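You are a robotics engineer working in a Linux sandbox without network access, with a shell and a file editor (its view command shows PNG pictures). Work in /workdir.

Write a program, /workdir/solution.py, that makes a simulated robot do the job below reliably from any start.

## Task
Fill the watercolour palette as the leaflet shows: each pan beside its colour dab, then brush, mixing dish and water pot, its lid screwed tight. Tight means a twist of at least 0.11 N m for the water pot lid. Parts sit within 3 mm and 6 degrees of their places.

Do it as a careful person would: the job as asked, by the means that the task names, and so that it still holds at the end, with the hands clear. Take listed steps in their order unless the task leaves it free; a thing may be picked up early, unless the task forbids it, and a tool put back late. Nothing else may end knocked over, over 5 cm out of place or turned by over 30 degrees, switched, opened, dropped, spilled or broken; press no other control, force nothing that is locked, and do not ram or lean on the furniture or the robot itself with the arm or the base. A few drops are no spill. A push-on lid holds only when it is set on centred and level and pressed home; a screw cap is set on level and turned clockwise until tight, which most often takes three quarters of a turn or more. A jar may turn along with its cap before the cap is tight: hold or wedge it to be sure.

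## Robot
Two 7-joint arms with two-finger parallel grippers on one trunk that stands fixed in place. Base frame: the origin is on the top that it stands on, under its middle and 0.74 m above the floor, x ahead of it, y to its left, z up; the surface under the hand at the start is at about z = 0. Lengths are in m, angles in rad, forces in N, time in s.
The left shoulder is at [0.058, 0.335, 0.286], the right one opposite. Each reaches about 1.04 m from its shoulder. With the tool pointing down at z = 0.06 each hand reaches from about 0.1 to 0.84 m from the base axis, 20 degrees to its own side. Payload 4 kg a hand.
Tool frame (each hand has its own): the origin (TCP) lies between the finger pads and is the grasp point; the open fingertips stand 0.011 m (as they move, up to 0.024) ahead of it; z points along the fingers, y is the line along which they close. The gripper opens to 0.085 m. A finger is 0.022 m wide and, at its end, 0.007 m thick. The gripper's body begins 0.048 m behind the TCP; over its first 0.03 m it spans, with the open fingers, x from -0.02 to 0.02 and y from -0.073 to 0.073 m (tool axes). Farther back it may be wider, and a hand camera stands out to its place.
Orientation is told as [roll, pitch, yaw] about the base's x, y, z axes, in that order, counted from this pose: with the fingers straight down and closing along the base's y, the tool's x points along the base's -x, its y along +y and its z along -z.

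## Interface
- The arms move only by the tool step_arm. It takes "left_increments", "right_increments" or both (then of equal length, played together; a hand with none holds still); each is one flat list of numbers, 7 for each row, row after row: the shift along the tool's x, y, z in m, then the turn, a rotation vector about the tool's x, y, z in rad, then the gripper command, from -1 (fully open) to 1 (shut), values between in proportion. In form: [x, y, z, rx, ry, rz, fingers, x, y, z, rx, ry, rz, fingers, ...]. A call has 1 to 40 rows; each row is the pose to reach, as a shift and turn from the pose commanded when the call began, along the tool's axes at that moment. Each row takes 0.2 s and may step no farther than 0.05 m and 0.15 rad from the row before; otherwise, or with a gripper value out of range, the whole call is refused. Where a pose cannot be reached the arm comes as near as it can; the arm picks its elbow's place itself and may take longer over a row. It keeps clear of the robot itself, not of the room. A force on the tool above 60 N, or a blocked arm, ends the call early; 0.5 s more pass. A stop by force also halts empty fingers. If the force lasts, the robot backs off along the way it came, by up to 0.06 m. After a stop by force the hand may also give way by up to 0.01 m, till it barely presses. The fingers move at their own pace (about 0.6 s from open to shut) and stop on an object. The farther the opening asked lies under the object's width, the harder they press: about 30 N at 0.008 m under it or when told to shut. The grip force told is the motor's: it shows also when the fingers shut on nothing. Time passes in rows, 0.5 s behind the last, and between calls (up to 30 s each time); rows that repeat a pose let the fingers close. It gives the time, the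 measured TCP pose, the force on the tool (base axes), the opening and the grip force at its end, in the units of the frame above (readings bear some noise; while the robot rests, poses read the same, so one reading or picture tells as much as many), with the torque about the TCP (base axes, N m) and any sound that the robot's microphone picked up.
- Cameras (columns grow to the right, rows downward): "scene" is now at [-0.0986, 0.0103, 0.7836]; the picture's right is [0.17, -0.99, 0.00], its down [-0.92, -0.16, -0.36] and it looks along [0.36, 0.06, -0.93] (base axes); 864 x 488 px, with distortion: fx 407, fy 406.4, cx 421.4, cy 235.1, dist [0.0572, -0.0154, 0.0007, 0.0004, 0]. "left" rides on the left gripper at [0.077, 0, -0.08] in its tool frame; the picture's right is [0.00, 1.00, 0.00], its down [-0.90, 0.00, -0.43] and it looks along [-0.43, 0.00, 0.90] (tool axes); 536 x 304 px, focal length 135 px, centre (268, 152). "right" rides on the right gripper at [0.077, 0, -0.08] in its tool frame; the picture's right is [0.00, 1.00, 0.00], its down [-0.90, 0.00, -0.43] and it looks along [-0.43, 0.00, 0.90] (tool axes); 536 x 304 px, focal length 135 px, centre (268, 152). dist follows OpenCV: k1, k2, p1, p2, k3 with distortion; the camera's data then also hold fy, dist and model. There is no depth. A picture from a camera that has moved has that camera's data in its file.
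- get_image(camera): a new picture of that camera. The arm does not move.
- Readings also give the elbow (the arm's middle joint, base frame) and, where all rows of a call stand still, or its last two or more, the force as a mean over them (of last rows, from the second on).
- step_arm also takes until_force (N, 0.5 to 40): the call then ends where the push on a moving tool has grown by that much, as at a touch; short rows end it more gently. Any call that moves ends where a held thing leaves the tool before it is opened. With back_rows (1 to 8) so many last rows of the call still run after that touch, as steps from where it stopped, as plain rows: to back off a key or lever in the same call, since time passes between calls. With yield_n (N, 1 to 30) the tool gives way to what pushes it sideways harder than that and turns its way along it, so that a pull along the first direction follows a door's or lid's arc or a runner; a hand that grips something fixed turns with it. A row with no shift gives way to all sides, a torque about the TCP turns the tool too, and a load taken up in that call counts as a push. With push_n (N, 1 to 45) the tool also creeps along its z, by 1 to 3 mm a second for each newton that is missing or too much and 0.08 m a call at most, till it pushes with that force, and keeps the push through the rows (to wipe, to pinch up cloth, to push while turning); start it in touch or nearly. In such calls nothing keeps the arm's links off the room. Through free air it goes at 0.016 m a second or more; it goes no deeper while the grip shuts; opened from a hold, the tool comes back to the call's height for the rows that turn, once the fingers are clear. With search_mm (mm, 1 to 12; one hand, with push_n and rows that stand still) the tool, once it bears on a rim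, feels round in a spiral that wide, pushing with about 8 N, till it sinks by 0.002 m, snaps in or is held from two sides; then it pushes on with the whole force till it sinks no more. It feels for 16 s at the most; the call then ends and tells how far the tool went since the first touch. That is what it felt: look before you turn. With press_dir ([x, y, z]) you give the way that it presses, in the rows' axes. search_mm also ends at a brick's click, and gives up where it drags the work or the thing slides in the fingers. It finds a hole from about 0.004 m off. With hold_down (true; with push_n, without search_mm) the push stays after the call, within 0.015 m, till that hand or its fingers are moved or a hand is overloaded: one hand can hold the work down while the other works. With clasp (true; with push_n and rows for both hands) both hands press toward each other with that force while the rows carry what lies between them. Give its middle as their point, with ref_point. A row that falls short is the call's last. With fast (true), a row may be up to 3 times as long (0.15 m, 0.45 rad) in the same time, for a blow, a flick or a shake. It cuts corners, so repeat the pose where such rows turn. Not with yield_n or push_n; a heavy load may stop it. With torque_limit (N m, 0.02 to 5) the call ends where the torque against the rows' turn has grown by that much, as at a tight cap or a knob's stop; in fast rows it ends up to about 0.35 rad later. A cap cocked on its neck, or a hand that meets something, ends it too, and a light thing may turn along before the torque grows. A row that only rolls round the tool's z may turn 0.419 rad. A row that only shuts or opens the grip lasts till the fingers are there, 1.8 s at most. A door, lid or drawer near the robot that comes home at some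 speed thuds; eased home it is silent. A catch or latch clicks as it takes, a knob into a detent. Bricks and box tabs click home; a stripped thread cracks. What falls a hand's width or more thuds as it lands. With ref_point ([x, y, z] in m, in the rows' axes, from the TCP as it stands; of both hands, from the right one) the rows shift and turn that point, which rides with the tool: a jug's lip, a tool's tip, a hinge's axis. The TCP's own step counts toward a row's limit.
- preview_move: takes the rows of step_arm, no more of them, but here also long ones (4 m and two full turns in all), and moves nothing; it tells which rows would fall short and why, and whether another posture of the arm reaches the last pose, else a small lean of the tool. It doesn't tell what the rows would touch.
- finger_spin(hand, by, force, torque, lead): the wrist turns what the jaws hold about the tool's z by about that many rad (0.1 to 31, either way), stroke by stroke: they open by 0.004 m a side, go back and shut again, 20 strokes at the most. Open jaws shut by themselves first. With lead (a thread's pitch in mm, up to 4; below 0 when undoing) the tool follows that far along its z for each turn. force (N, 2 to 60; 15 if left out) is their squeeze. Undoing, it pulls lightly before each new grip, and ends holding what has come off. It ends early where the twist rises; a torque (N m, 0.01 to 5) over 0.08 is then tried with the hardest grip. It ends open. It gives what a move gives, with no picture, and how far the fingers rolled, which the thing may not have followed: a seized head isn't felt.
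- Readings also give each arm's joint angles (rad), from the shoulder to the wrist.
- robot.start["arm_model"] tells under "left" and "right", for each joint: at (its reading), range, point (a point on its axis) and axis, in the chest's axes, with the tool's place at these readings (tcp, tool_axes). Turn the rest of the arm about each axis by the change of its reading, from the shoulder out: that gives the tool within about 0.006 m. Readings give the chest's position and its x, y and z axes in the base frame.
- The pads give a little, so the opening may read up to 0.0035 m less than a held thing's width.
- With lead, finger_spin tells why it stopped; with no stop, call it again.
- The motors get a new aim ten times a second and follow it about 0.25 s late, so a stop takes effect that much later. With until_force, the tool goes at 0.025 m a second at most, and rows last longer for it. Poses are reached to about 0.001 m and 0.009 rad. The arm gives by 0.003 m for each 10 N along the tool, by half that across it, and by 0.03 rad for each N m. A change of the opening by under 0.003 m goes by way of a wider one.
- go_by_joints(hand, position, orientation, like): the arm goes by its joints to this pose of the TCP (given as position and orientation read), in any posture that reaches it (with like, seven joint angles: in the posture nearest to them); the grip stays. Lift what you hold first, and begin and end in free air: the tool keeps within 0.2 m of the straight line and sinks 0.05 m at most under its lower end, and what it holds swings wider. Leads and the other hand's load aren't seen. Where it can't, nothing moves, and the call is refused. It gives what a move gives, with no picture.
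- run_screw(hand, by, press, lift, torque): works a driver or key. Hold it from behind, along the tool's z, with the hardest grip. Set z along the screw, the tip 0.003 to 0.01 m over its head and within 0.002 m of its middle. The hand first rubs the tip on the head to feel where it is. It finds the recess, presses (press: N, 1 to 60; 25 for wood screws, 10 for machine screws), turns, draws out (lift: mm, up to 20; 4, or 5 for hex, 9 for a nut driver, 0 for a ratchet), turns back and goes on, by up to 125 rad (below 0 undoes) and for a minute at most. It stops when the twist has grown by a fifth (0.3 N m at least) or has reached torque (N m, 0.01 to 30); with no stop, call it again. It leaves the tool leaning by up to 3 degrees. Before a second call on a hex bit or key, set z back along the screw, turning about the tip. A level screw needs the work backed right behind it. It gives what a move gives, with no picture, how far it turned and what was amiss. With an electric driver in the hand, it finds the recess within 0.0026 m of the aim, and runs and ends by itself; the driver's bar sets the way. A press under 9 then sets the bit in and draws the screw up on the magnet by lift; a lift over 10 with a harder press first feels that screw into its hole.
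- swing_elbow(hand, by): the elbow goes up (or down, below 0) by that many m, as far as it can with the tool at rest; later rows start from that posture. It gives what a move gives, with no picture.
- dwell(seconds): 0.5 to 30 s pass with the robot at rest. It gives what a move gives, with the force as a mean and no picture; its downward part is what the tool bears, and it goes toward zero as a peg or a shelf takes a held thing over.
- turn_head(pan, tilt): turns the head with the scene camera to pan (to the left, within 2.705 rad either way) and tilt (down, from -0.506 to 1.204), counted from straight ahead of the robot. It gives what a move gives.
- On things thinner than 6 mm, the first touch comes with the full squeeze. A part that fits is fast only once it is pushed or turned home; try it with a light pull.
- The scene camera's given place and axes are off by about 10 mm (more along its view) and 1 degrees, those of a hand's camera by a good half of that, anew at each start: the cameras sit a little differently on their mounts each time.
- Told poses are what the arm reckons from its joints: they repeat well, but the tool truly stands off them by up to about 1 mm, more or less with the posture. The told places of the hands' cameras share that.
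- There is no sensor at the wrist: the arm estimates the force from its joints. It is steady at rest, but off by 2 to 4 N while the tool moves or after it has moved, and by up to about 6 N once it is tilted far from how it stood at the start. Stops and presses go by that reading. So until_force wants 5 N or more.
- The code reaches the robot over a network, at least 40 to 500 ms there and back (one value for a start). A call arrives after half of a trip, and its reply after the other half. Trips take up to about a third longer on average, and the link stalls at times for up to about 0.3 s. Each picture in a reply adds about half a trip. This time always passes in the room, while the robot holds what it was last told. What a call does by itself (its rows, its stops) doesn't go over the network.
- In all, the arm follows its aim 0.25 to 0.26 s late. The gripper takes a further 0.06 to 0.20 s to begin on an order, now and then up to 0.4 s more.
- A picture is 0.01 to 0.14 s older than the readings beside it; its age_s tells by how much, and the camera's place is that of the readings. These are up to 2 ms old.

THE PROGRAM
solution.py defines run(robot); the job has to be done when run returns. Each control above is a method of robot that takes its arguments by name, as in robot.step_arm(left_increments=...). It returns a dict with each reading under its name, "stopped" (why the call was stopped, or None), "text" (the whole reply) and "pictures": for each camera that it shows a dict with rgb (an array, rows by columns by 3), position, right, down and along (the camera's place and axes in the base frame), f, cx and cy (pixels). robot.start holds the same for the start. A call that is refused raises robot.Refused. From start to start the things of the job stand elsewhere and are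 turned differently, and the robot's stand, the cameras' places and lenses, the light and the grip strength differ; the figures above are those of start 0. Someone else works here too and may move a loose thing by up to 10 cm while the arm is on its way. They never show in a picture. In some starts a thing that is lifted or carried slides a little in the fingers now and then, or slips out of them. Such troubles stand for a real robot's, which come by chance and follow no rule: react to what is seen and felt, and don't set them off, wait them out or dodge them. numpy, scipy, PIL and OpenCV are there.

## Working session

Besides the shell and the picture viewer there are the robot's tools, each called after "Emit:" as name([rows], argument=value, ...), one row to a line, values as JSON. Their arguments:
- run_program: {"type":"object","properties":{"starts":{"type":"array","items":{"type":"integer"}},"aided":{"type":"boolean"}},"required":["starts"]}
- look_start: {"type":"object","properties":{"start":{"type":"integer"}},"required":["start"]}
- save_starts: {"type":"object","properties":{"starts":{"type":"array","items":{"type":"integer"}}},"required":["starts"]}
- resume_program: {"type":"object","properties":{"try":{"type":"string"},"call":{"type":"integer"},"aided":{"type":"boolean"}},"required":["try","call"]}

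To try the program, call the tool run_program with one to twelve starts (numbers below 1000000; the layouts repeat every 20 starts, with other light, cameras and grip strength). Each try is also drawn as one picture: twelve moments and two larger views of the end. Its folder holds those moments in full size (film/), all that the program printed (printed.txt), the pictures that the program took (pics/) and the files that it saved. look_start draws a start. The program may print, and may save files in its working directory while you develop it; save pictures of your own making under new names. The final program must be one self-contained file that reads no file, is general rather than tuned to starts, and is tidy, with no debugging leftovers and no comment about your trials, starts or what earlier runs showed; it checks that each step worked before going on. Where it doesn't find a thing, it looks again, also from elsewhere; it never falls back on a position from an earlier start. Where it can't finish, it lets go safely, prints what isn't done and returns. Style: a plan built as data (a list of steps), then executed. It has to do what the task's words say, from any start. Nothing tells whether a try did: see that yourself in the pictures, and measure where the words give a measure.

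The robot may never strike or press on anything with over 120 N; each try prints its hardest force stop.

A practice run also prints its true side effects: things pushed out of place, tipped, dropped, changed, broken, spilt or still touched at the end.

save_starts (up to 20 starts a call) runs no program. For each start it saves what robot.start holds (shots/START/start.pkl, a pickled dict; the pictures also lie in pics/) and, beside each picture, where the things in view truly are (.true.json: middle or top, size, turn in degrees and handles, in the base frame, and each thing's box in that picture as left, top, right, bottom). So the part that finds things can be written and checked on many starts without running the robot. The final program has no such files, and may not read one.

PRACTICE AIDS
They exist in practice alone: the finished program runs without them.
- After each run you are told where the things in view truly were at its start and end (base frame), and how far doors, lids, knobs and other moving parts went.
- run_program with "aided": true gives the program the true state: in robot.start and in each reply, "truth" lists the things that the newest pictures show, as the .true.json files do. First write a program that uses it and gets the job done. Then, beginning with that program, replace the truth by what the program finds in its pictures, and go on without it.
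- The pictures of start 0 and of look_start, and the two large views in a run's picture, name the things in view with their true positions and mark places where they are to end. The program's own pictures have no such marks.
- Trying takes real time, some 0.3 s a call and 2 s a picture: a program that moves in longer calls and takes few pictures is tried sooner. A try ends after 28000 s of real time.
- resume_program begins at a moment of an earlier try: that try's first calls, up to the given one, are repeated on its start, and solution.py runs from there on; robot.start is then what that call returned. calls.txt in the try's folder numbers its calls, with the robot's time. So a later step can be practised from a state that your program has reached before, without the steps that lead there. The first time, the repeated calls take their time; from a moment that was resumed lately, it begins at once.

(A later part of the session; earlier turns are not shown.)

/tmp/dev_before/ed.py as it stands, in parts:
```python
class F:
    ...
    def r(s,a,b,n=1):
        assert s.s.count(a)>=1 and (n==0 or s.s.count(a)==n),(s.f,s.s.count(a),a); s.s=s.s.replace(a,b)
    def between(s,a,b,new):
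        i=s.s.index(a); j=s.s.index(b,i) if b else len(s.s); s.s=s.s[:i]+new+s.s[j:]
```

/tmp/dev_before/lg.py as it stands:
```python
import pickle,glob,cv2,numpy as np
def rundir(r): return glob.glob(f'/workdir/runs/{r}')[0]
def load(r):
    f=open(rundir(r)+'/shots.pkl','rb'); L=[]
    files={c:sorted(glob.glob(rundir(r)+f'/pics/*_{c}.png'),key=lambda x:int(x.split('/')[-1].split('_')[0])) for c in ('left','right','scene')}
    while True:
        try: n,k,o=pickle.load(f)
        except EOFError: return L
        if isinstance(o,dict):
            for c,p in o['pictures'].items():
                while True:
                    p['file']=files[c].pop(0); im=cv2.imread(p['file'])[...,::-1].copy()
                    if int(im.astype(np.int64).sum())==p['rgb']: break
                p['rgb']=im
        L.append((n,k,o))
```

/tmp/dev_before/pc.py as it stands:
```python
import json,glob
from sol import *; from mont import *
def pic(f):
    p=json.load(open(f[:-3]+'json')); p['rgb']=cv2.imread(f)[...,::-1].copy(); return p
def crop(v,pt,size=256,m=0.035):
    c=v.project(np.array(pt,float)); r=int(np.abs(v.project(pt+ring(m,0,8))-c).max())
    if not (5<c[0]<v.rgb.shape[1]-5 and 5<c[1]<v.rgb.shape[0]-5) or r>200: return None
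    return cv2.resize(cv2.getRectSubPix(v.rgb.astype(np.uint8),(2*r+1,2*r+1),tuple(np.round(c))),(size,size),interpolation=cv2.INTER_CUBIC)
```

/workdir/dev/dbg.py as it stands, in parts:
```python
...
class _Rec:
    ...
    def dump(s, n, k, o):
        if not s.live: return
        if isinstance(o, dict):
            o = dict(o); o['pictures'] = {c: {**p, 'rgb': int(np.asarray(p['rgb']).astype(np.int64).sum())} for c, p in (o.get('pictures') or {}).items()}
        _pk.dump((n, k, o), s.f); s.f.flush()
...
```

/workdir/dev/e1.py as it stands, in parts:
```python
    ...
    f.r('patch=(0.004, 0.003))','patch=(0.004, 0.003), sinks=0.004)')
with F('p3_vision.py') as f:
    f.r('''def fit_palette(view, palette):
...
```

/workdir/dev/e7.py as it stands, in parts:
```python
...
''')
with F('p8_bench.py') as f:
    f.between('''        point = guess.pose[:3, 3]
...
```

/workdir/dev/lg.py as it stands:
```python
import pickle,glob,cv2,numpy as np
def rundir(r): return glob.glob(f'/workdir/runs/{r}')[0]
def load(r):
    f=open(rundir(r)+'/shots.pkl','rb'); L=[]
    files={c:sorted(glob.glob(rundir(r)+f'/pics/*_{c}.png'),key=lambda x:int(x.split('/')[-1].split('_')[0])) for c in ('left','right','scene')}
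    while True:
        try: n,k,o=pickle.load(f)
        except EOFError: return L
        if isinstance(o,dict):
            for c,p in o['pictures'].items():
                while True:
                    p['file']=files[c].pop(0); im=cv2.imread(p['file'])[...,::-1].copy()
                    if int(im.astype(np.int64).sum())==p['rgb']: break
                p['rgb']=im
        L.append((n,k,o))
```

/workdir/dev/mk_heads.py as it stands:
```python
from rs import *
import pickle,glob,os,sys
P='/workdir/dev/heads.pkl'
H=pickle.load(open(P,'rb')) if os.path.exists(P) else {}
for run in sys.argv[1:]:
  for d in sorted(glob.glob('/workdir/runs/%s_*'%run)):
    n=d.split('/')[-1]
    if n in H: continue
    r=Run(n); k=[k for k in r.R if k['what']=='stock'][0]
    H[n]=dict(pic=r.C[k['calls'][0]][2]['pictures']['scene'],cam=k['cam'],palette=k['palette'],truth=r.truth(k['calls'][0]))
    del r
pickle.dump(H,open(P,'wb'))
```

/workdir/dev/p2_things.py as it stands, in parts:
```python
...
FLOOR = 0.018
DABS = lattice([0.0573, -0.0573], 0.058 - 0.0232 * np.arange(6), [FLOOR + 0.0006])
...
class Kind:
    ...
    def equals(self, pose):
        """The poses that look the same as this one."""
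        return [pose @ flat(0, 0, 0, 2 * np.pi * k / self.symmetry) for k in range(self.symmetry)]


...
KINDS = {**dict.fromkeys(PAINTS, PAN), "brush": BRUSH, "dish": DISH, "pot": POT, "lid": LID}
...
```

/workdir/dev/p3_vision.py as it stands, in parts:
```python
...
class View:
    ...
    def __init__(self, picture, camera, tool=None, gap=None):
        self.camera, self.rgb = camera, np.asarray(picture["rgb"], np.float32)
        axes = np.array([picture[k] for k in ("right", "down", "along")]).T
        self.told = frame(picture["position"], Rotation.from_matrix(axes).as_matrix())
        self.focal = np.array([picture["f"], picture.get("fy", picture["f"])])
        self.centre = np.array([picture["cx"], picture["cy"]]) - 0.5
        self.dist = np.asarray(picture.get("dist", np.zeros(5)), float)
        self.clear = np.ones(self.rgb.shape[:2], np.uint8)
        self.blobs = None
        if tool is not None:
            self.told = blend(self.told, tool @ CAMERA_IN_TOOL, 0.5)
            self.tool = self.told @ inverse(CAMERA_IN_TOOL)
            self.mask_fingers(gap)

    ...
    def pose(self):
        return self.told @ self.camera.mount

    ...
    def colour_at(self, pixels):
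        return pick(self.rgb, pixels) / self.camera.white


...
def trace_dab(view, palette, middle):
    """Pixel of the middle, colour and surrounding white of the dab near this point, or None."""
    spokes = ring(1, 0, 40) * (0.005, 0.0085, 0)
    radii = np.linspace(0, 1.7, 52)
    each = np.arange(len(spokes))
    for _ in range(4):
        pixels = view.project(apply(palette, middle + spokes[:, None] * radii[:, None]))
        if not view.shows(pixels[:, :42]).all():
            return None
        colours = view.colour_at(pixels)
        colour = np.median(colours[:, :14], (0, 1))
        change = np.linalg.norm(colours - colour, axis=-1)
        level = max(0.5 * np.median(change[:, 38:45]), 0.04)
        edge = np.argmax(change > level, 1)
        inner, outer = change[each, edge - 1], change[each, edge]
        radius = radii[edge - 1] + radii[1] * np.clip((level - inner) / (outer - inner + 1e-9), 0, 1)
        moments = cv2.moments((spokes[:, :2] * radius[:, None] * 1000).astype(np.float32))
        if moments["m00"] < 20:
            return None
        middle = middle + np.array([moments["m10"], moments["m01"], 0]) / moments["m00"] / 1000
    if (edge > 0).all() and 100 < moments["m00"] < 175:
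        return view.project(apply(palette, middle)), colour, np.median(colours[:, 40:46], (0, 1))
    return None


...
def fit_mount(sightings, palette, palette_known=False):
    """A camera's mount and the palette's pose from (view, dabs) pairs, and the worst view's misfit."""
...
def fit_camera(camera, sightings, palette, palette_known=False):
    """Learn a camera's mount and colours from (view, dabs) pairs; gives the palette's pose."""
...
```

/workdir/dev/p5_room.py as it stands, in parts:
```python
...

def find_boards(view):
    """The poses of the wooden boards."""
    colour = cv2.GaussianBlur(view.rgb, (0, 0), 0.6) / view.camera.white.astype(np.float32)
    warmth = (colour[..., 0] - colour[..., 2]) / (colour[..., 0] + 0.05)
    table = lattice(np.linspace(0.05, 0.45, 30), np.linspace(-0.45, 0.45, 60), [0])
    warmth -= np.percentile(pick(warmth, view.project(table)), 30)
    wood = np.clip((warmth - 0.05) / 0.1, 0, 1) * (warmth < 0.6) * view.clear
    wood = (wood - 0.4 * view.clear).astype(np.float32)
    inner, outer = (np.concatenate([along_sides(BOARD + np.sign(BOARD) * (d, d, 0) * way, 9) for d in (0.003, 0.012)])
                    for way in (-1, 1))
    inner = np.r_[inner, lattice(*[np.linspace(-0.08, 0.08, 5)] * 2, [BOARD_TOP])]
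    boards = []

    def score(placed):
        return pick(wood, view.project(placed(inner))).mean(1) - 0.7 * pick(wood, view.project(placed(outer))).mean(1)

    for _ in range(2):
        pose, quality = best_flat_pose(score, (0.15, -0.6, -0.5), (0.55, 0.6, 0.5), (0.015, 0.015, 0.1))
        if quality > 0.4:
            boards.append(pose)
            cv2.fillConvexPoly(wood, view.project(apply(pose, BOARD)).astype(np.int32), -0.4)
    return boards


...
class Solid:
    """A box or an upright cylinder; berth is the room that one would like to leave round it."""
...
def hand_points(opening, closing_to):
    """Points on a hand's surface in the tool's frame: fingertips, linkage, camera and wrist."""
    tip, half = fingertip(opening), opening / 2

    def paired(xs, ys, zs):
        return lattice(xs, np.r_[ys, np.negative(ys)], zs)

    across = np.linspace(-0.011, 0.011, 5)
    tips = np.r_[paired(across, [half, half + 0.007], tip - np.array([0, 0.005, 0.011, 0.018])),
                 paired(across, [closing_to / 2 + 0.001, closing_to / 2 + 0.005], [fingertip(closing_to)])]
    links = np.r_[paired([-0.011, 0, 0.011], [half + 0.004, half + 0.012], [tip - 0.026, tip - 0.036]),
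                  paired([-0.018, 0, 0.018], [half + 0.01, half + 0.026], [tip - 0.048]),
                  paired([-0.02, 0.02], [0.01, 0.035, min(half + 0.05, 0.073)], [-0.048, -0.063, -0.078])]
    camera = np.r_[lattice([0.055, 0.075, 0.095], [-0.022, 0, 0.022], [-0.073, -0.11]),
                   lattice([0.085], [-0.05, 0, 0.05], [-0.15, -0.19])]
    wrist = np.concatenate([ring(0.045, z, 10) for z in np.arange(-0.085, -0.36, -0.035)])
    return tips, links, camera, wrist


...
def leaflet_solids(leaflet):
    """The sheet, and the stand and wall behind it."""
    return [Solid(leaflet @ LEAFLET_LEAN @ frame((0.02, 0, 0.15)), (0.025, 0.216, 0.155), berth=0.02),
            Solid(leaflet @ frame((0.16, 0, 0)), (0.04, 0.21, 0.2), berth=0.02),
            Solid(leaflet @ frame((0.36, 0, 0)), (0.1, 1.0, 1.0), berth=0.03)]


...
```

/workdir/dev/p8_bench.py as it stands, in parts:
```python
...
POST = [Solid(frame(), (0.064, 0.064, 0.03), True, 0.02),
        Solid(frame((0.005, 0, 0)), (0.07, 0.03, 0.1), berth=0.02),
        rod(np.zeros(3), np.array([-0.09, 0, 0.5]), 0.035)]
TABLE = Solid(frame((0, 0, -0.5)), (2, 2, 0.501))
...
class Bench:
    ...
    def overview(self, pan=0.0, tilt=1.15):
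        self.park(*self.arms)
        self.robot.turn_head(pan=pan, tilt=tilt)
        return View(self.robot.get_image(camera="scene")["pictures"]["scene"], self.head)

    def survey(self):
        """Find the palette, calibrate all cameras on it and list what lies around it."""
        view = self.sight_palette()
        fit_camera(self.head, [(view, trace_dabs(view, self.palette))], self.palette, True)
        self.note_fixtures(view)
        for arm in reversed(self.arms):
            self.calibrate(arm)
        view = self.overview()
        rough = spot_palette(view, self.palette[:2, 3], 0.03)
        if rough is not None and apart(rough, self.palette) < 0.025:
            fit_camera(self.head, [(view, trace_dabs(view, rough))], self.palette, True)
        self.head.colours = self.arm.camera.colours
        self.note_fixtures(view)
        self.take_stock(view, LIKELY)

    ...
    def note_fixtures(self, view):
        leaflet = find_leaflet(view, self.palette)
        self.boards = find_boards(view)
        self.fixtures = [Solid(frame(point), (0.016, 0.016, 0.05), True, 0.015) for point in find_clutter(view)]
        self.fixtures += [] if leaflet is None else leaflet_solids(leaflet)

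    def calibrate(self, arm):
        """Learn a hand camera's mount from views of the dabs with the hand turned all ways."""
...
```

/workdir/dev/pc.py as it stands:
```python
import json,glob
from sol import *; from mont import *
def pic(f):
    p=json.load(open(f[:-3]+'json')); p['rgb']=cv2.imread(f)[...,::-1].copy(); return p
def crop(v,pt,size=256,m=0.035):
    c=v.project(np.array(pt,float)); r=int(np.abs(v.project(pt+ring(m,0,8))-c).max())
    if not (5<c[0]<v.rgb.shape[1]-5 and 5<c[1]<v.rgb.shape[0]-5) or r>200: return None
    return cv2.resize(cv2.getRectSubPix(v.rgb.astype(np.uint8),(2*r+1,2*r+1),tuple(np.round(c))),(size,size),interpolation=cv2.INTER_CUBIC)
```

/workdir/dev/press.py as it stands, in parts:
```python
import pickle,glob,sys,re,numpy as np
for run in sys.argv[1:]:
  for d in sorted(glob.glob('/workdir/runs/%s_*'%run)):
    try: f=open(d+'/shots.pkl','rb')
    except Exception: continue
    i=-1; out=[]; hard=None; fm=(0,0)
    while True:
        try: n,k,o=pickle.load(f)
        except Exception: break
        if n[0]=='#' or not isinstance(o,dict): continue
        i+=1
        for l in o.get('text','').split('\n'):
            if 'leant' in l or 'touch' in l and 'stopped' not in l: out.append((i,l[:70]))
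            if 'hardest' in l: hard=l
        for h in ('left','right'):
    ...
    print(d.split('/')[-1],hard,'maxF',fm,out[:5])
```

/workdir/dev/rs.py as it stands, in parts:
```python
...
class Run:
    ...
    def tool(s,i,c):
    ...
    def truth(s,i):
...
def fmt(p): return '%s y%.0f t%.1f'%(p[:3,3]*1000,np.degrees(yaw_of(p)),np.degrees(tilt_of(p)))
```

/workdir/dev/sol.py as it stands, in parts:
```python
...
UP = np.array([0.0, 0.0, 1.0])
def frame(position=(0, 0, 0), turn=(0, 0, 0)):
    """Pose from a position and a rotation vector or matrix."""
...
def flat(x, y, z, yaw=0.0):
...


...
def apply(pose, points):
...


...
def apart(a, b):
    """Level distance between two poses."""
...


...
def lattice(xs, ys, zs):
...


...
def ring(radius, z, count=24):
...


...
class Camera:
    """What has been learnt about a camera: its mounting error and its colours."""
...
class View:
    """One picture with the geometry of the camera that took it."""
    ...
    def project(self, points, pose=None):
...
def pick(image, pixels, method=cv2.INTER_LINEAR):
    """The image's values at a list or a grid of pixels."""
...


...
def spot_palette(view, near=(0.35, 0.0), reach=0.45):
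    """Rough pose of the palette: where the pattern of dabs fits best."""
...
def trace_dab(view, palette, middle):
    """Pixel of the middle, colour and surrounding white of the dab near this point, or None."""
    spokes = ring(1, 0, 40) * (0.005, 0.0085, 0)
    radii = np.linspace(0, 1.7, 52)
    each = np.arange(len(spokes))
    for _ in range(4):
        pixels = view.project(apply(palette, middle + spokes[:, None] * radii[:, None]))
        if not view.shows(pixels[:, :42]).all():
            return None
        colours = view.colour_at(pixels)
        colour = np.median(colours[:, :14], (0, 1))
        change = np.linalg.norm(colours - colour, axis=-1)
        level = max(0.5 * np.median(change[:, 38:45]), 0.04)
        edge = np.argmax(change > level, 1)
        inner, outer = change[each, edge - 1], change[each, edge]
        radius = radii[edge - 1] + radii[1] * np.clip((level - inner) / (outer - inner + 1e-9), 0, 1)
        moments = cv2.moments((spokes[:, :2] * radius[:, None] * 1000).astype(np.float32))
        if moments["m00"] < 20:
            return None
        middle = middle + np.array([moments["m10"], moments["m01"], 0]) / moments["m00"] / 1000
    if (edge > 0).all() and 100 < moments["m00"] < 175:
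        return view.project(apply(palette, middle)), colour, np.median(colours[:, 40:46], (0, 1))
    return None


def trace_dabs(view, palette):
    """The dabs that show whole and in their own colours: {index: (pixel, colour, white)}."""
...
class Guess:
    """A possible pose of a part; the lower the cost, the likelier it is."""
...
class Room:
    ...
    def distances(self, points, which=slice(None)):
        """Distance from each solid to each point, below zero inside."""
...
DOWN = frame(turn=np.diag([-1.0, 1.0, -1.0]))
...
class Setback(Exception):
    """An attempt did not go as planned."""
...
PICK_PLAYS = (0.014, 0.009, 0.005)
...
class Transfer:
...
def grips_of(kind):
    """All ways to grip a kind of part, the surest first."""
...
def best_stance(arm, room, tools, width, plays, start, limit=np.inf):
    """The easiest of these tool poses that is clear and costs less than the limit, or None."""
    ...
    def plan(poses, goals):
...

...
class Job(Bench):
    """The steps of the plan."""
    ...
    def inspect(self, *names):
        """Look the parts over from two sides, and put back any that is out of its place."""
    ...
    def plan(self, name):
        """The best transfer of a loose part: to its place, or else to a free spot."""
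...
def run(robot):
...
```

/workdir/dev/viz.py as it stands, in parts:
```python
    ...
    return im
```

View /tmp/a.png

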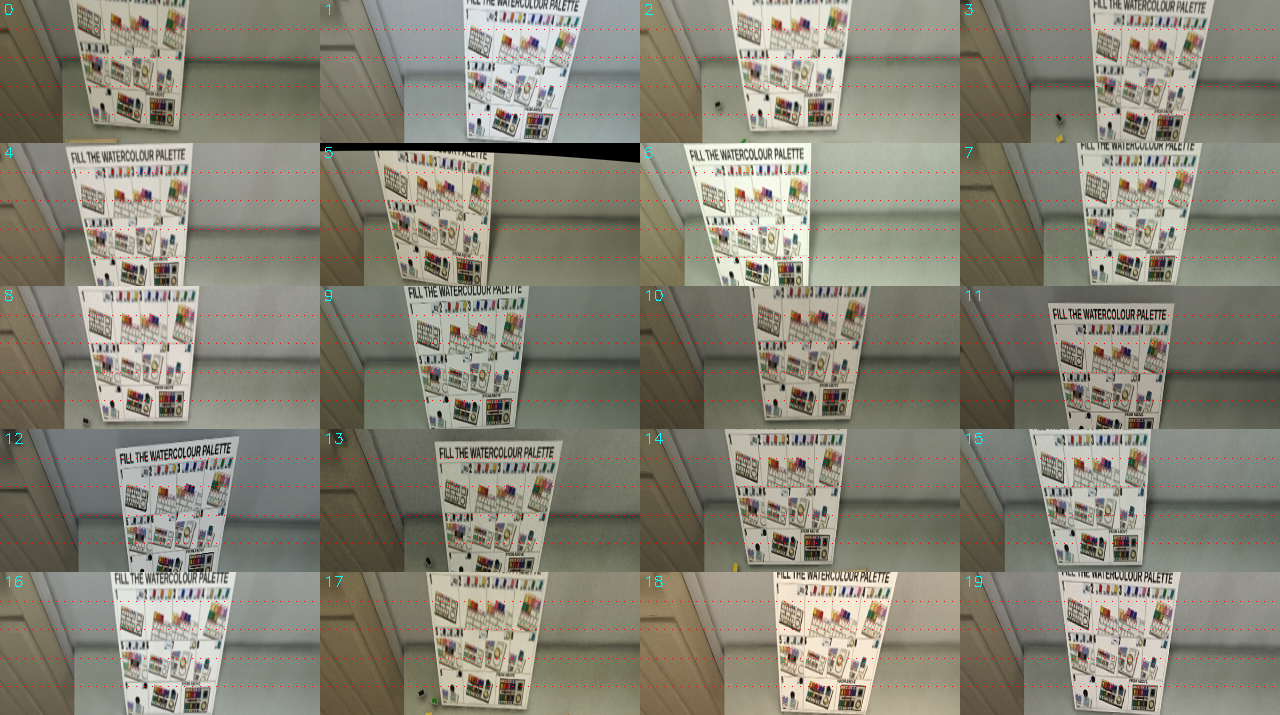

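```bash
cd /workdir/dev && head -6 ../runs/016_start53/printed.txt | cut -c1-420; cat > /tmp/a.py <<'EOF'
from rs import *
import pickle
H=pickle.load(open('heads.pkl','rb'))
for n,h in H.items():
    v=View(h['pic'],Camera(**h['cam'])); p=h['palette']
    rough=spot_palette(v,p[:2,3],0.08)
    print(n[-2:],'%.0f'%(apart(rough,p)*1000),len(trace_dabs(v,rough)),end=' | ')
print()
import subprocess
print(subprocess.run("for d in ../runs/01[136]_*; do grep -m3 ' camera ' $d/printed.txt | sed 's/.*palette \\[//; s/\\].*//' | awk '{x[NR]=$1;y[NR]=$2} END{printf \"%.0f \", sqrt((x[1]-x[3])^2+(y[1]-y[3])^2)}'; done",shell=True,capture_output=True,text=True).stdout)
EOF
./py /tmp/a.py
```

```text
  [6 17s] camera [  3.6   5.  -15.4] [  6.8  -4.7 -24.3] [215.6 216.6 205.1] palette [232.   8.   0.] y2 t0.0 [12] misfit 0.06
  [17 46s] camera [ 3.  -0.6  0.8] [11.3 -0.9 -2.8] [210.2 207.4 194.2] palette [260.5 -13.6   0. ] y0 t0.0 [8, 12, 10, 12, 12] misfit 0.10
  [30 82s] camera [-0.1  4.1 -1.5] [ 0.1 -2.8 -4.3] [190.5 182.2 166.8] palette [260.4 -13.3   0. ] y-0 t0.0 [6, 8, 7, 8, 8] misfit 0.19
  [34 92s] stock 5.5 purple(134,285)0.9 teal(246,175)1.4 blue(251,-475)1.4 grey(269,293)1.4 brown(216,-300)1.6 dish(243,-391)1.8 pink(243,247)1.9 lid(266,-301)2.1 brush(350,-315)2.4 yellow(296,224)2.5 green(374,168)2.6 black(487,284)3.0 orange(121,135)3.4 ochre(114,230)3.5 pot(264,-229)4.1 red(159,-251)4.3 MISSING
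  [34 92s] plan orange right w19 lean0/0 play14 c1.1/2.0  0.4s
  [39 114s] measure orange [154.6 116.    9.6] y174 t17.4 c0.09  | err [ 0.6 -0.  -1.4] y-1 true t18
22 0 12 | 23 0 12 | 24 0 12 | 25 0 3 | 26 0 2 | 27 0 7 | 28 0 2 | 29 0 9 | 30 0 12 | 32 0 12 | 33 0 2 | 34 0 4 | 31 0 12 | 35 0 12 | 36 0 8 | 37 0 8 | 38 0 12 | 39 0 12 | 40 34 5 | 41 0 12 | 46 0 4 | 48 0 7 | 49 0 12 | 54 0 12 | 42 30 4 | 43 31 5 | 44 0 7 | 45 0 11 | 47 0 7 | 50 0 9 | 52 27 12 | 53 36 11 | 61 0 12 | 64 0 9 | 73 0 11 | 81 0 8 | 
10 10 14 17 16 12 8 16 6 4 17 4 6 23 9 16 16 22 34 23 13 9 18 14 28 31 20 25 4 8 26 35 10 5 7 12 
```

```bash
cd /workdir/dev && for d in ../runs/01[136]_*; do grep ' camera ' $d/printed.txt | sed -n '1p;4p' | sed 's/.*t0.0 \[//; s/\].*//' | tr '\n' '/'; printf ' '; done; echo; cat > /tmp/a.py <<'EOF'
from rs import *
import pickle
H=pickle.load(open('heads.pkl','rb'))
from PIL import Image
ims=[]
for n in ('011_start25','011_start26','011_start28','011_start33','013_start46','016_start61'):
    h=H[n]; v=View(h['pic'],Camera(**h['cam'])); p=h['palette']
    c=v.project(apply(p,UP*FLOOR)).astype(int)
    im=cv2.resize(v.rgb[c[1]-45:c[1]+45,c[0]-45:c[0]+45].astype(np.uint8),None,fx=4,fy=4,interpolation=cv2.INTER_NEAREST)
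    for q in v.project(apply(p,DABS)): cv2.circle(im,tuple(((q-c+45.5)*4).astype(int)),1,(255,0,0))
    ims.append(im); print(n,[trace_dab(v,p,d) is not None for d in DABS],list(trace_dabs(v,p)))
Image.fromarray(np.vstack([np.hstack(ims[:3]),np.hstack(ims[3:])])).save('/tmp/a.png')
EOF
./py /tmp/a.py
```

```text
12/12/ 12/12/ 12/12/ 3/2/ 3/2/ 9/8/ 3/2/ 8/8/ 12/12/ 12/12/ 4/2/ 5/5/ 12/12/ 12/12/ 10/9/ 8/9/ 12/12/ 12/12/ 7/ 12/11/ 5/4/ 8/9/ 12/12/ 11/12/ 4/ 5/ 8/7/ 11/11/ 10/6/ 10/10/ 12/ 12/ 12/12/ 9/9/ 11/11/ 7/7/ 
011_start25 [True, True, False, True, False, False, False, False, True, False, True, False] [3, 8, 10]
011_start26 [True, False, False, False, False, False, False, False, True, False, True, False] [8, 10]
011_start28 [False, False, False, False, False, False, False, False, True, False, True, False] [8, 10]
011_start33 [False, True, False, False, False, False, False, False, True, False, True, False] [8, 10]
013_start46 [False, True, False, True, False, False, False, True, True, False, True, False] [3, 7, 8, 10]
016_start61 [True, True, True, True, True, True, True, True, True, True, True, True] [0, 1, 2, 3, 4, 5, 6, 7, 8, 9, 10, 11]
```

View /tmp/a.png

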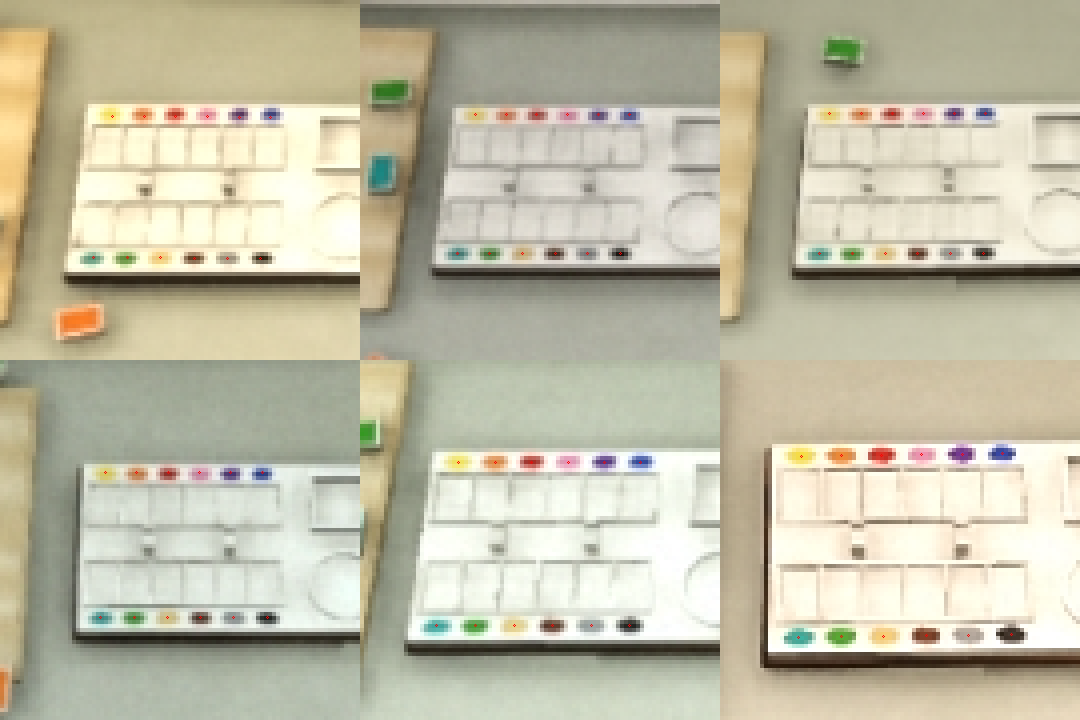

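```bash
cd /workdir/dev && cat > /tmp/a.py <<'EOF'
from rs import *
import pickle,inspect,sol
src=inspect.getsource(trace_dab).replace('    if (edge > 0).all() and 100','    return round(moments["m00"]),int((edge==0).sum())\n    if (edge > 0).all() and 100')
g=dict(vars(sol)); exec(src,g)
H=pickle.load(open('heads.pkl','rb'))
for n in ('011_start25','011_start26','011_start28','011_start33','013_start46','016_start61','016_start42'):
    h=H[n]; v=View(h['pic'],Camera(**h['cam'])); p=h['palette']
    print(n,v.focal,[g['trace_dab'](v,p,d) for d in DABS])
print(sorted(round(h['pic']['f']) for h in H.values()))
EOF
./py /tmp/a.py
```

```text
011_start25 [300.5 300.1] [(103, 0), (102, 0), (93, 0), (100, 0), (99, 0), (93, 0), (94, 0), (94, 0), (103, 0), (86, 0), (105, 0), (81, 0)]
011_start26 [296.5 296.1] [(110, 0), (95, 0), (91, 0), (87, 0), (92, 0), (86, 0), (92, 0), (93, 0), (106, 0), (87, 0), (104, 0), (84, 0)]
011_start28 [298.1 297.7] [(100, 0), (96, 0), (86, 0), (92, 0), (91, 0), (86, 0), (99, 0), (98, 0), (108, 0), (95, 0), (112, 0), (91, 0)]
011_start33 [295.6 295.2] [(97, 0), (101, 0), (91, 0), (98, 0), (98, 0), (93, 0), (93, 0), (97, 0), (115, 0), (90, 0), (108, 0), (92, 0)]
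013_start46 [342.5 342.1] [(98, 0), (103, 0), (94, 0), (106, 0), (99, 0), (95, 0), (98, 0), (102, 0), (109, 0), (98, 0), (117, 0), (97, 0)]
016_start61 [391.2 390.7] [(106, 0), (121, 0), (115, 0), (115, 0), (116, 0), (108, 0), (118, 0), (123, 0), (118, 0), (114, 0), (130, 0), (121, 0)]
016_start42 [296.3 295.9] [(269, 16), (254, 13), (189, 7), (250, 11), (216, 15), (148, 6), (140, 7), (141, 7), (162, 8), (155, 9), (154, 8), (158, 7)]
[295, 296, 296, 296, 298, 299, 300, 304, 311, 317, 322, 328, 331, 336, 337, 337, 340, 342, 342, 343, 344, 348, 358, 358, 362, 367, 373, 376, 376, 382, 386, 391, 392, 393, 407, 415]
```

```bash
cd /workdir/dev
cat > /tmp/e.py <<'EOF'
from ed import F
with F('p3_vision.py') as f:
    f.r("        self.blobs = None\n", "        self.blobs = self.tool = None\n")
    f.r("""    if (edge > 0).all() and 100 < moments["m00"] < 175:""", """    least = 60 if view.tool is None else 100  # mm²; from as far as the head, blur makes a dab look smaller
    if (edge > 0).all() and least < moments["m00"] < 175:""".replace('mm²','square mm'))
with F('p5_room.py') as f:
    f.r('''def find_boards(view):''', '''def find_wall(view, palette):
    """The wall behind the table, as a solid: a line of shade runs along its foot."""
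    xs = palette[0, 3] + np.arange(0.3, 0.6, 0.004)
    grid = lattice(xs, palette[1, 3] + np.linspace(-0.9, 0.4, 90), [0]).reshape(len(xs), -1, 3)
    light = np.log(view.colour_at(view.project(grid)).mean(-1) + 0.02)
    shade = np.clip(light[:-12] + light[12:] - 2 * light[6:-6], -0.2, 0.2).mean(1)
    return Solid(frame((xs[6 + shade.argmax()] + 0.2, 0, 0)), (0.215, 1.5, 1.5), berth=0.04)


def find_boards(view):''')
    f.r('''"""The sheet, and the stand and wall behind it."""''','''"""The sheet and the stand behind it."""''')
    f.r('''berth=0.02),
            Solid(leaflet @ frame((0.36, 0, 0)), (0.1, 1.0, 1.0), berth=0.03)]''','''berth=0.02)]''')
    f.r('''    wrist = np.concatenate([ring(0.045, z, 10) for z in np.arange(-0.085, -0.36, -0.035)])''',
        '''    wrist = np.concatenate([ring(0.045 if z > -0.24 else 0.06, z, 10) for z in np.arange(-0.085, -0.37, -0.035)])''')
with F('p8_bench.py') as f:
    f.between("        fit_camera(self.head, [(view, trace_dabs(view, self.palette))]", "        self.head.colours =", '''        sightings = [(view, trace_dabs(view, self.palette))]
        fit_camera(self.head, sightings, self.palette, True)
        self.note_fixtures(view)
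        for arm in reversed(self.arms):
            self.calibrate(arm)
        self.head.mount = fit_mount(sightings, self.palette, True)[0]
        view = self.overview()
        again = spot_palette(view)
        if again is not None and apart(again, self.palette) > 0.012:
            raise Setback("the palette has moved")
''')
    f.r("        self.fixtures += [] if leaflet is None else leaflet_solids(leaflet)\n", "        self.fixtures += [find_wall(view, self.palette), *([] if leaflet is None else leaflet_solids(leaflet))]\n")
EOF
./py /tmp/e.py; ./build.sh dbg; cat > /tmp/a.py <<'EOF'
from rs import *
import pickle
H=pickle.load(open('heads.pkl','rb')); out={}
for n,h in H.items():
    cam=Camera(); v=View(h['pic'],cam); p=spot_palette(v); s=[(v,trace_dabs(v,p))]; fit_camera(cam,s,p,True)
    w0=find_wall(v,p).pose[0,3]-.2
    cam.mount,_,mis=fit_mount(s,h['palette'],True); again=spot_palette(v)
    w=find_wall(v,h['palette']).pose[0,3]-.2
    h['cam']['mount']=cam.mount
    out.setdefault(int(n.split('start')[1])%20,[]).append('%s: %d dabs %.0f/%.0f a%.0f'%(n[-2:],len(s[0][1]),w0*1000,w*1000,apart(again,h['palette'])*1000))
for l in sorted(out): print(l,' | '.join(out[l]))
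pickle.dump(H,open('heads.pkl','wb'))
EOF
./py /tmp/a.py; cat t_plan.py | head -50
```

```text
2026 ../solution.py
0 40: 10 dabs 776/734 a1
1 41: 12 dabs 706/730 a0 | 61: 12 dabs 734/730 a1 | 81: 9 dabs 738/731 a1
2 22: 12 dabs 736/746 a1 | 42: 7 dabs 790/754 a0
3 23: 12 dabs 736/735 a1 | 43: 9 dabs 700/735 a1
4 24: 12 dabs 666/680 a1 | 44: 9 dabs 708/680 a0 | 64: 9 dabs 680/680 a0
5 25: 6 dabs 750/730 a1 | 45: 12 dabs 754/731 a1
6 26: 6 dabs 742/742 a0 | 46: 11 dabs 734/743 a1
7 27: 12 dabs 758/742 a0 | 47: 11 dabs 748/746 a0
8 28: 8 dabs 732/734 a0 | 48: 12 dabs 736/738 a1
9 29: 11 dabs 722/742 a1 | 49: 12 dabs 726/746 a1
10 30: 12 dabs 738/726 a1 | 50: 12 dabs 726/738 a1
11 31: 12 dabs 702/696 a1
12 32: 12 dabs 680/684 a1 | 52: 12 dabs 678/688 a0
13 33: 9 dabs 676/692 a0 | 53: 12 dabs 688/692 a1 | 73: 11 dabs 688/695 a1
14 34: 9 dabs 772/743 a1 | 54: 11 dabs 720/738 a0
15 35: 11 dabs 720/738 a1
16 36: 10 dabs 758/746 a0
17 37: 11 dabs 730/731 a1
18 38: 12 dabs 714/742 a1
19 39: 12 dabs 790/730 a1
from t_col import *; import sys
SC=pickle.load(open('scenes.pkl','rb'))
class R: pass
def tp(n,t): return flat(*t['centre'],np.radians(t['yaw']+90))
def bench(s):
    d,v,P=SC[s]; r=R(); r.start=d; j=Job(r); j.palette=P; j.head=v.camera; j.note_fixtures(v); return j,v
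if __name__=='__main__':
  for s in map(int,sys.argv[1:]):
    j,v=bench(s)
    try: T=truth(s)
    except AssertionError: print(s,'no truth'); continue
    t=time.time(); j.take_stock(v,5.5)
    print('START',s,len(j.boards),'stock %.1fs'%(time.time()-t),' '.join('%s:%.1f/%s'%(n,g.cost,'%.0f'%(1000*np.linalg.norm(g.pose[:2,3]-T[n]['centre'][:2])) if n in T else '?') for n,g in j.loose.items()),'MISSING',[n for n in KINDS if n not in j.loose])
    for a in j.arms: a.aim=a.pose=a.home; a.elbow=a.shoulder+[0,0.1*a.side,.4]
    j.loose={n:Guess(n,tp(n,t),0) for n,t in T.items()}
    out=[]
    for st in PLAN:
        if st[0]!='put': continue
        n=st[1]
        for k in range(3):
            if n not in j.loose: break
            t=time.time()
            try: tr=j.plan(n)
            except Setback as e: out.append(f'{n} FAIL {j.loose[n].pose[:2,3]}'); break
            lean=np.degrees(np.arccos(min(1,-tr.pick.tool[2,2])))
            if lean>1 or not tr.final or time.time()-t>1 or tr.cost>2: out.append('%s@%s %s w%.0f lean%.0f play%.0f c%.1f/%.1f %s %.1fs'%(n,j.loose[n].pose[:2,3],tr.arm.name[0],tr.grip.width*1000,lean,(tr.pick.opening-tr.grip.width)*1000,tr.grip.cost,tr.cost,'' if tr.final else 'STAGE',time.time()-t))
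            for a in j.arms: a.aim=a.home
            tr.arm.aim=tr.place.tool; j.arm=tr.arm
            if tr.final: break
            j.loose[n].pose=tr.place.tool@inverse(tr.grip.tool)
        j.loose.pop(n,None); j.placed.add(n)
    print('   '+'\n   '.join(out))
```

```bash
cd /workdir/dev && (timeout 550 ./py t_plan.py 0 1 2 3 4 5 6 7 8 9 > /tmp/p0.txt 2>&1 &  timeout 550 ./py t_plan.py 10 11 12 13 14 15 16 17 18 19 > /tmp/p1.txt 2>&1; wait); cat /tmp/p0.txt /tmp/p1.txt | grep -E "START|FAIL|STAGE|Error|no truth" | cut -c1-75 | sed 's/^\(START [0-9]*\).*/\1/'
```

```text
START 0
   blue@[ 0.22 -0.3 ] l w19 lean15 play14 c0.9/1.5 STAGE 1.9s
   ochre@[0.18 0.34] l w30 lean30 play14 c1.5/2.5 STAGE 2.0s
START 1
   purple@[0.07 0.23] l w19 lean30 play14 c1.5/2.8 STAGE 1.0s
   ochre@[0.19 0.21] r w19 lean15 play14 c0.9/1.4 STAGE 1.4s
   brown@[ 0.23 -0.34] r w30 lean30 play14 c1.5/2.4 STAGE 1.7s
START 2
   orange FAIL [0.2  0.33]
   blue@[ 0.13 -0.28] l w30 lean30 play14 c1.5/3.6 STAGE 2.3s
START 3
   purple@[0.23 0.32] l w30 lean15 play14 c1.2/2.1 STAGE 1.4s
START 4
   orange@[0.1  0.22] l w19 lean30 play14 c1.5/2.8 STAGE 2.1s
   purple@[0.17 0.42] l w19 lean30 play14 c1.5/2.5 STAGE 1.2s
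   blue@[ 0.15 -0.29] r w19 lean30 play14 c1.5/2.8 STAGE 2.3s
   brown@[ 0.08 -0.16] l w30 lean15 play14 c0.9/1.5 STAGE 1.0s
START 5
START 6
   orange@[0.16 0.29] r w30 lean15 play14 c0.9/2.6 STAGE 1.9s
   brown@[ 0.18 -0.12] l w19 lean0 play14 c1.0/1.2 STAGE 2.2s
START 7
   purple@[0.1  0.22] r w30 lean15 play14 c1.6/2.4 STAGE 2.0s
START 8
START 9
   orange@[0.2 0.3] l w30 lean30 play14 c1.5/2.5 STAGE 1.9s
START 10
   orange@[0.13 0.24] r w19 lean30 play14 c1.5/2.6 STAGE 2.6s
   blue@[ 0.15 -0.35] l w19 lean30 play14 c1.5/2.9 STAGE 3.7s
START 11
   purple@[0.04 0.45] l w30 lean30 play14 c1.5/2.8 STAGE 0.9s
   blue@[ 0.05 -0.21] l w30 lean15 play14 c1.0/2.3 STAGE 1.1s
   ochre@[0.15 0.3 ] r w19 lean30 play14 c1.5/2.9 STAGE 2.0s
START 12
   red@[ 0.16 -0.26] l w30 lean15 play14 c0.9/2.3 STAGE 1.2s
   ochre@[0.1  0.25] l w30 lean30 play14 c1.9/3.3 STAGE 2.5s
   brown@[ 0.22 -0.37] r w30 lean30 play14 c1.5/2.5 STAGE 2.5s
START 13
   red@[ 0.18 -0.27] l w19 lean15 play14 c0.9/2.0 STAGE 2.1s
   brown@[ 0.23 -0.32] l w30 lean15 play14 c0.9/2.0 STAGE 2.4s
START 14
   brown@[ 0.17 -0.28] l w19 lean15 play14 c0.9/1.6 STAGE 2.6s
START 15
   orange@[0.2  0.36] l w19 lean30 play14 c1.5/2.6 STAGE 2.7s
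   blue@[ 0.1  -0.17] l w19 lean15 play14 c0.9/1.4 STAGE 1.6s
   brown@[ 0.1  -0.01] l w19 lean0 play14 c0.3/1.2 STAGE 3.4s
START 16
   red@[ 0.17 -0.26] l w19 lean15 play14 c0.9/1.8 STAGE 2.9s
   brown@[ 0.23 -0.29] l w19 lean15 play14 c0.9/1.6 STAGE 2.5s
START 17
START 18
   purple@[0.13 0.23] l w30 lean30 play14 c1.5/2.5 STAGE 2.8s
START 19
   purple@[0.18 0.37] l w19 lean30 play14 c1.7/2.7 STAGE 1.7s
   blue FAIL [ 0.2  -0.36]
```

```bash
cd /workdir/dev && cat > t_cov.py <<'EOF'
from rs import *
import pickle,sys,time,sol
import t_col
H=pickle.load(open('heads.pkl','rb')); seen={}
for n,h in H.items(): seen[int(n.split('start')[1])%20]=n
def tp(t): return flat(*t['centre'],np.radians(t['yaw']+90))
def bench(l):
    h=H[seen[l]]
    class R: start=pickle.load(open('../shots/%d/start.pkl'%l,'rb')); Refused=KeyError
    j=Job(R); j.palette=h['palette']; v=View(h['pic'],Camera(**h['cam'])); j.head=v.camera; j.note_fixtures(v)
    for a in j.arms: a.aim=a.pose=a.home; a.elbow=a.shoulder+[0,0.1*a.side,.4]
    return j,v
def grab(j,name,pose):
    kind=KINDS[name]
    rooms={a:j.room(a,name) for a in j.arms}
    for g in grips_of(kind):
        for a,room in rooms.items():
            s=best_stance(a,room,np.array(kind.equals(pose))@g.tool,g.width,PICK_PLAYS,a.aim)
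            if s: return a,g,s
if __name__=='__main__':
    for l,n in ((2,'orange'),(19,'blue')):
        j,v=bench(l); T=t_col.truth(l); j.loose={n:Guess(n,tp(t),0) for n,t in T.items()}
        print(l,fmt(j.loose[n].pose),[fmt(b) for b in j.boards])
        r=grab(j,n,j.loose[n].pose); print(r and (r[0].name,r[1].width,r[1].cost,fmt(r[2].tool@DOWN)))
        try: tr=j.plan(n); print(tr.arm.name,fmt(tr.pick.tool@DOWN),fmt(tr.place.tool@DOWN),tr.final)
        except Setback as e: print(e)
EOF
./py t_cov.py; grep -h "plan orange" ../runs/016_start42/printed.txt;  grep -h "plan blue" ../runs/013_start39/printed.txt
cat > /tmp/a.py <<'EOF'
from t_cov import *
j,v=bench(2); j.boards=[]
for x in np.arange(.69,-.06,-.03):
    row=''
    for y in np.arange(.54,-.01,-.03):
        if j.room().distances(np.array([[x,y,.01]]))[1:].min()<.016: row+='#'; continue
        c=sum(grab(j,'red',flat(x,y,.006,yaw)) is None for yaw in np.radians([0,30,60]))
        row+='.123'[c]
    print('%5.2f'%x,row,flush=True)
EOF
timeout 500 ./py /tmp/a.py
```

```text
2 [197. 326.   6.] y92 t0.0 ['[ 333.33 -230.      0.  ] y-1 t0.0', '[333.33 323.33   0.  ] y0 t0.0']
('right', np.float64(0.03), np.float64(0.9293615924436593), '[199.56 326.09  27.16] y-178 t15.0')
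left [205.7  326.3   27.07] y-178 t30.0 [358.7  240.    33.07] y180 t30.0 False
19 [ 204. -359.    6.] y-58 t0.0 ['[ 326.67 -223.33    0.  ] y0 t0.0', '[326.67 321.67   0.  ] y0 t0.0']
('left', np.float64(0.03), np.float64(0.9293615924436593), '[ 206.17 -357.64   27.16] y-148 t15.0')
left [ 206.83 -357.23   30.06] y32 t15.0 [340.84  31.65  48.06] y90 t15.0 True
  [36 78s] plan orange right w19 lean15/15 play14 c1.6/2.6  0.4s
  [41 96s] plan orange right w30 lean15/15 play14 c0.9/2.2 STAGE 0.6s
  [41 96s] plan orange right w30 lean15/15 play14 c0.9/2.2 STAGE 0.6s
  [46 104s] plan orange right w30 lean15/15 play14 c0.9/1.9 STAGE 0.6s
  [55 120s] plan orange right w19 lean0/0 play14 c0.6/1.1  0.1s
  [59 126s] plan orange right w19 lean0/0 play14 c0.6/0.9  0.0s
  [145 266s] plan blue left w30 lean15/15 play14 c1.3/2.7  0.4s
  [149 274s] plan blue left w30 lean15/15 play14 c1.3/2.5  0.3s
 0.69 ........12#########
 0.66 ........11#########
 0.63 .........1#########
 0.60 .........1333333333
 0.57 ..........#########
 0.54 ..........#########
 0.51 ..........#########
 0.48 ...................
 0.45 ...................
 0.42 ...................
 0.39 .............######
 0.36 .............######
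 0.33 .............######
 0.30 .............######
 0.27 .............######
 0.24 .............######
 0.21 ...................
 0.18 ...................
 0.15 ...................
 0.12 .......#...........
 0.09 ......###........##
 0.06 .....#####.....1.##
 0.03 .....1###31....1###
-0.00 ....113#321....2###
-0.03 ....112332111123###
```

```bash
cd /workdir/dev && cat > /tmp/a.py <<'EOF'
from t_cov import *
from PIL import Image
ims=[]
for l in (1,5,13,18):
    h=H[seen[l]]; v=View(h['pic'],Camera(**h['cam'])); im=np.ascontiguousarray(v.rgb.astype(np.uint8)); p=h['palette']
    w=find_wall(v,p).pose[0,3]-.2
    for dy,c in ((.4,(255,0,0)),(.6,(0,255,0)),(.8,(0,0,255)),(1.0,(255,255,0))):
        y=p[1,3]+dy
        pts=np.r_[np.linspace((-.2,y,-.74),(w,y,-.74),40),np.linspace((w,y,-.74),(w,y,.3),40)]
        for q in v.project(pts): cv2.circle(im,tuple(q.astype(int)),1,c,-1)
    ims.append(cv2.resize(im,(640,362),interpolation=cv2.INTER_AREA))
Image.fromarray(np.vstack([np.hstack(ims[:2]),np.hstack(ims[2:])])).save('/tmp/a.png')
EOF
./py /tmp/a.py
```

```text
(no output)
```

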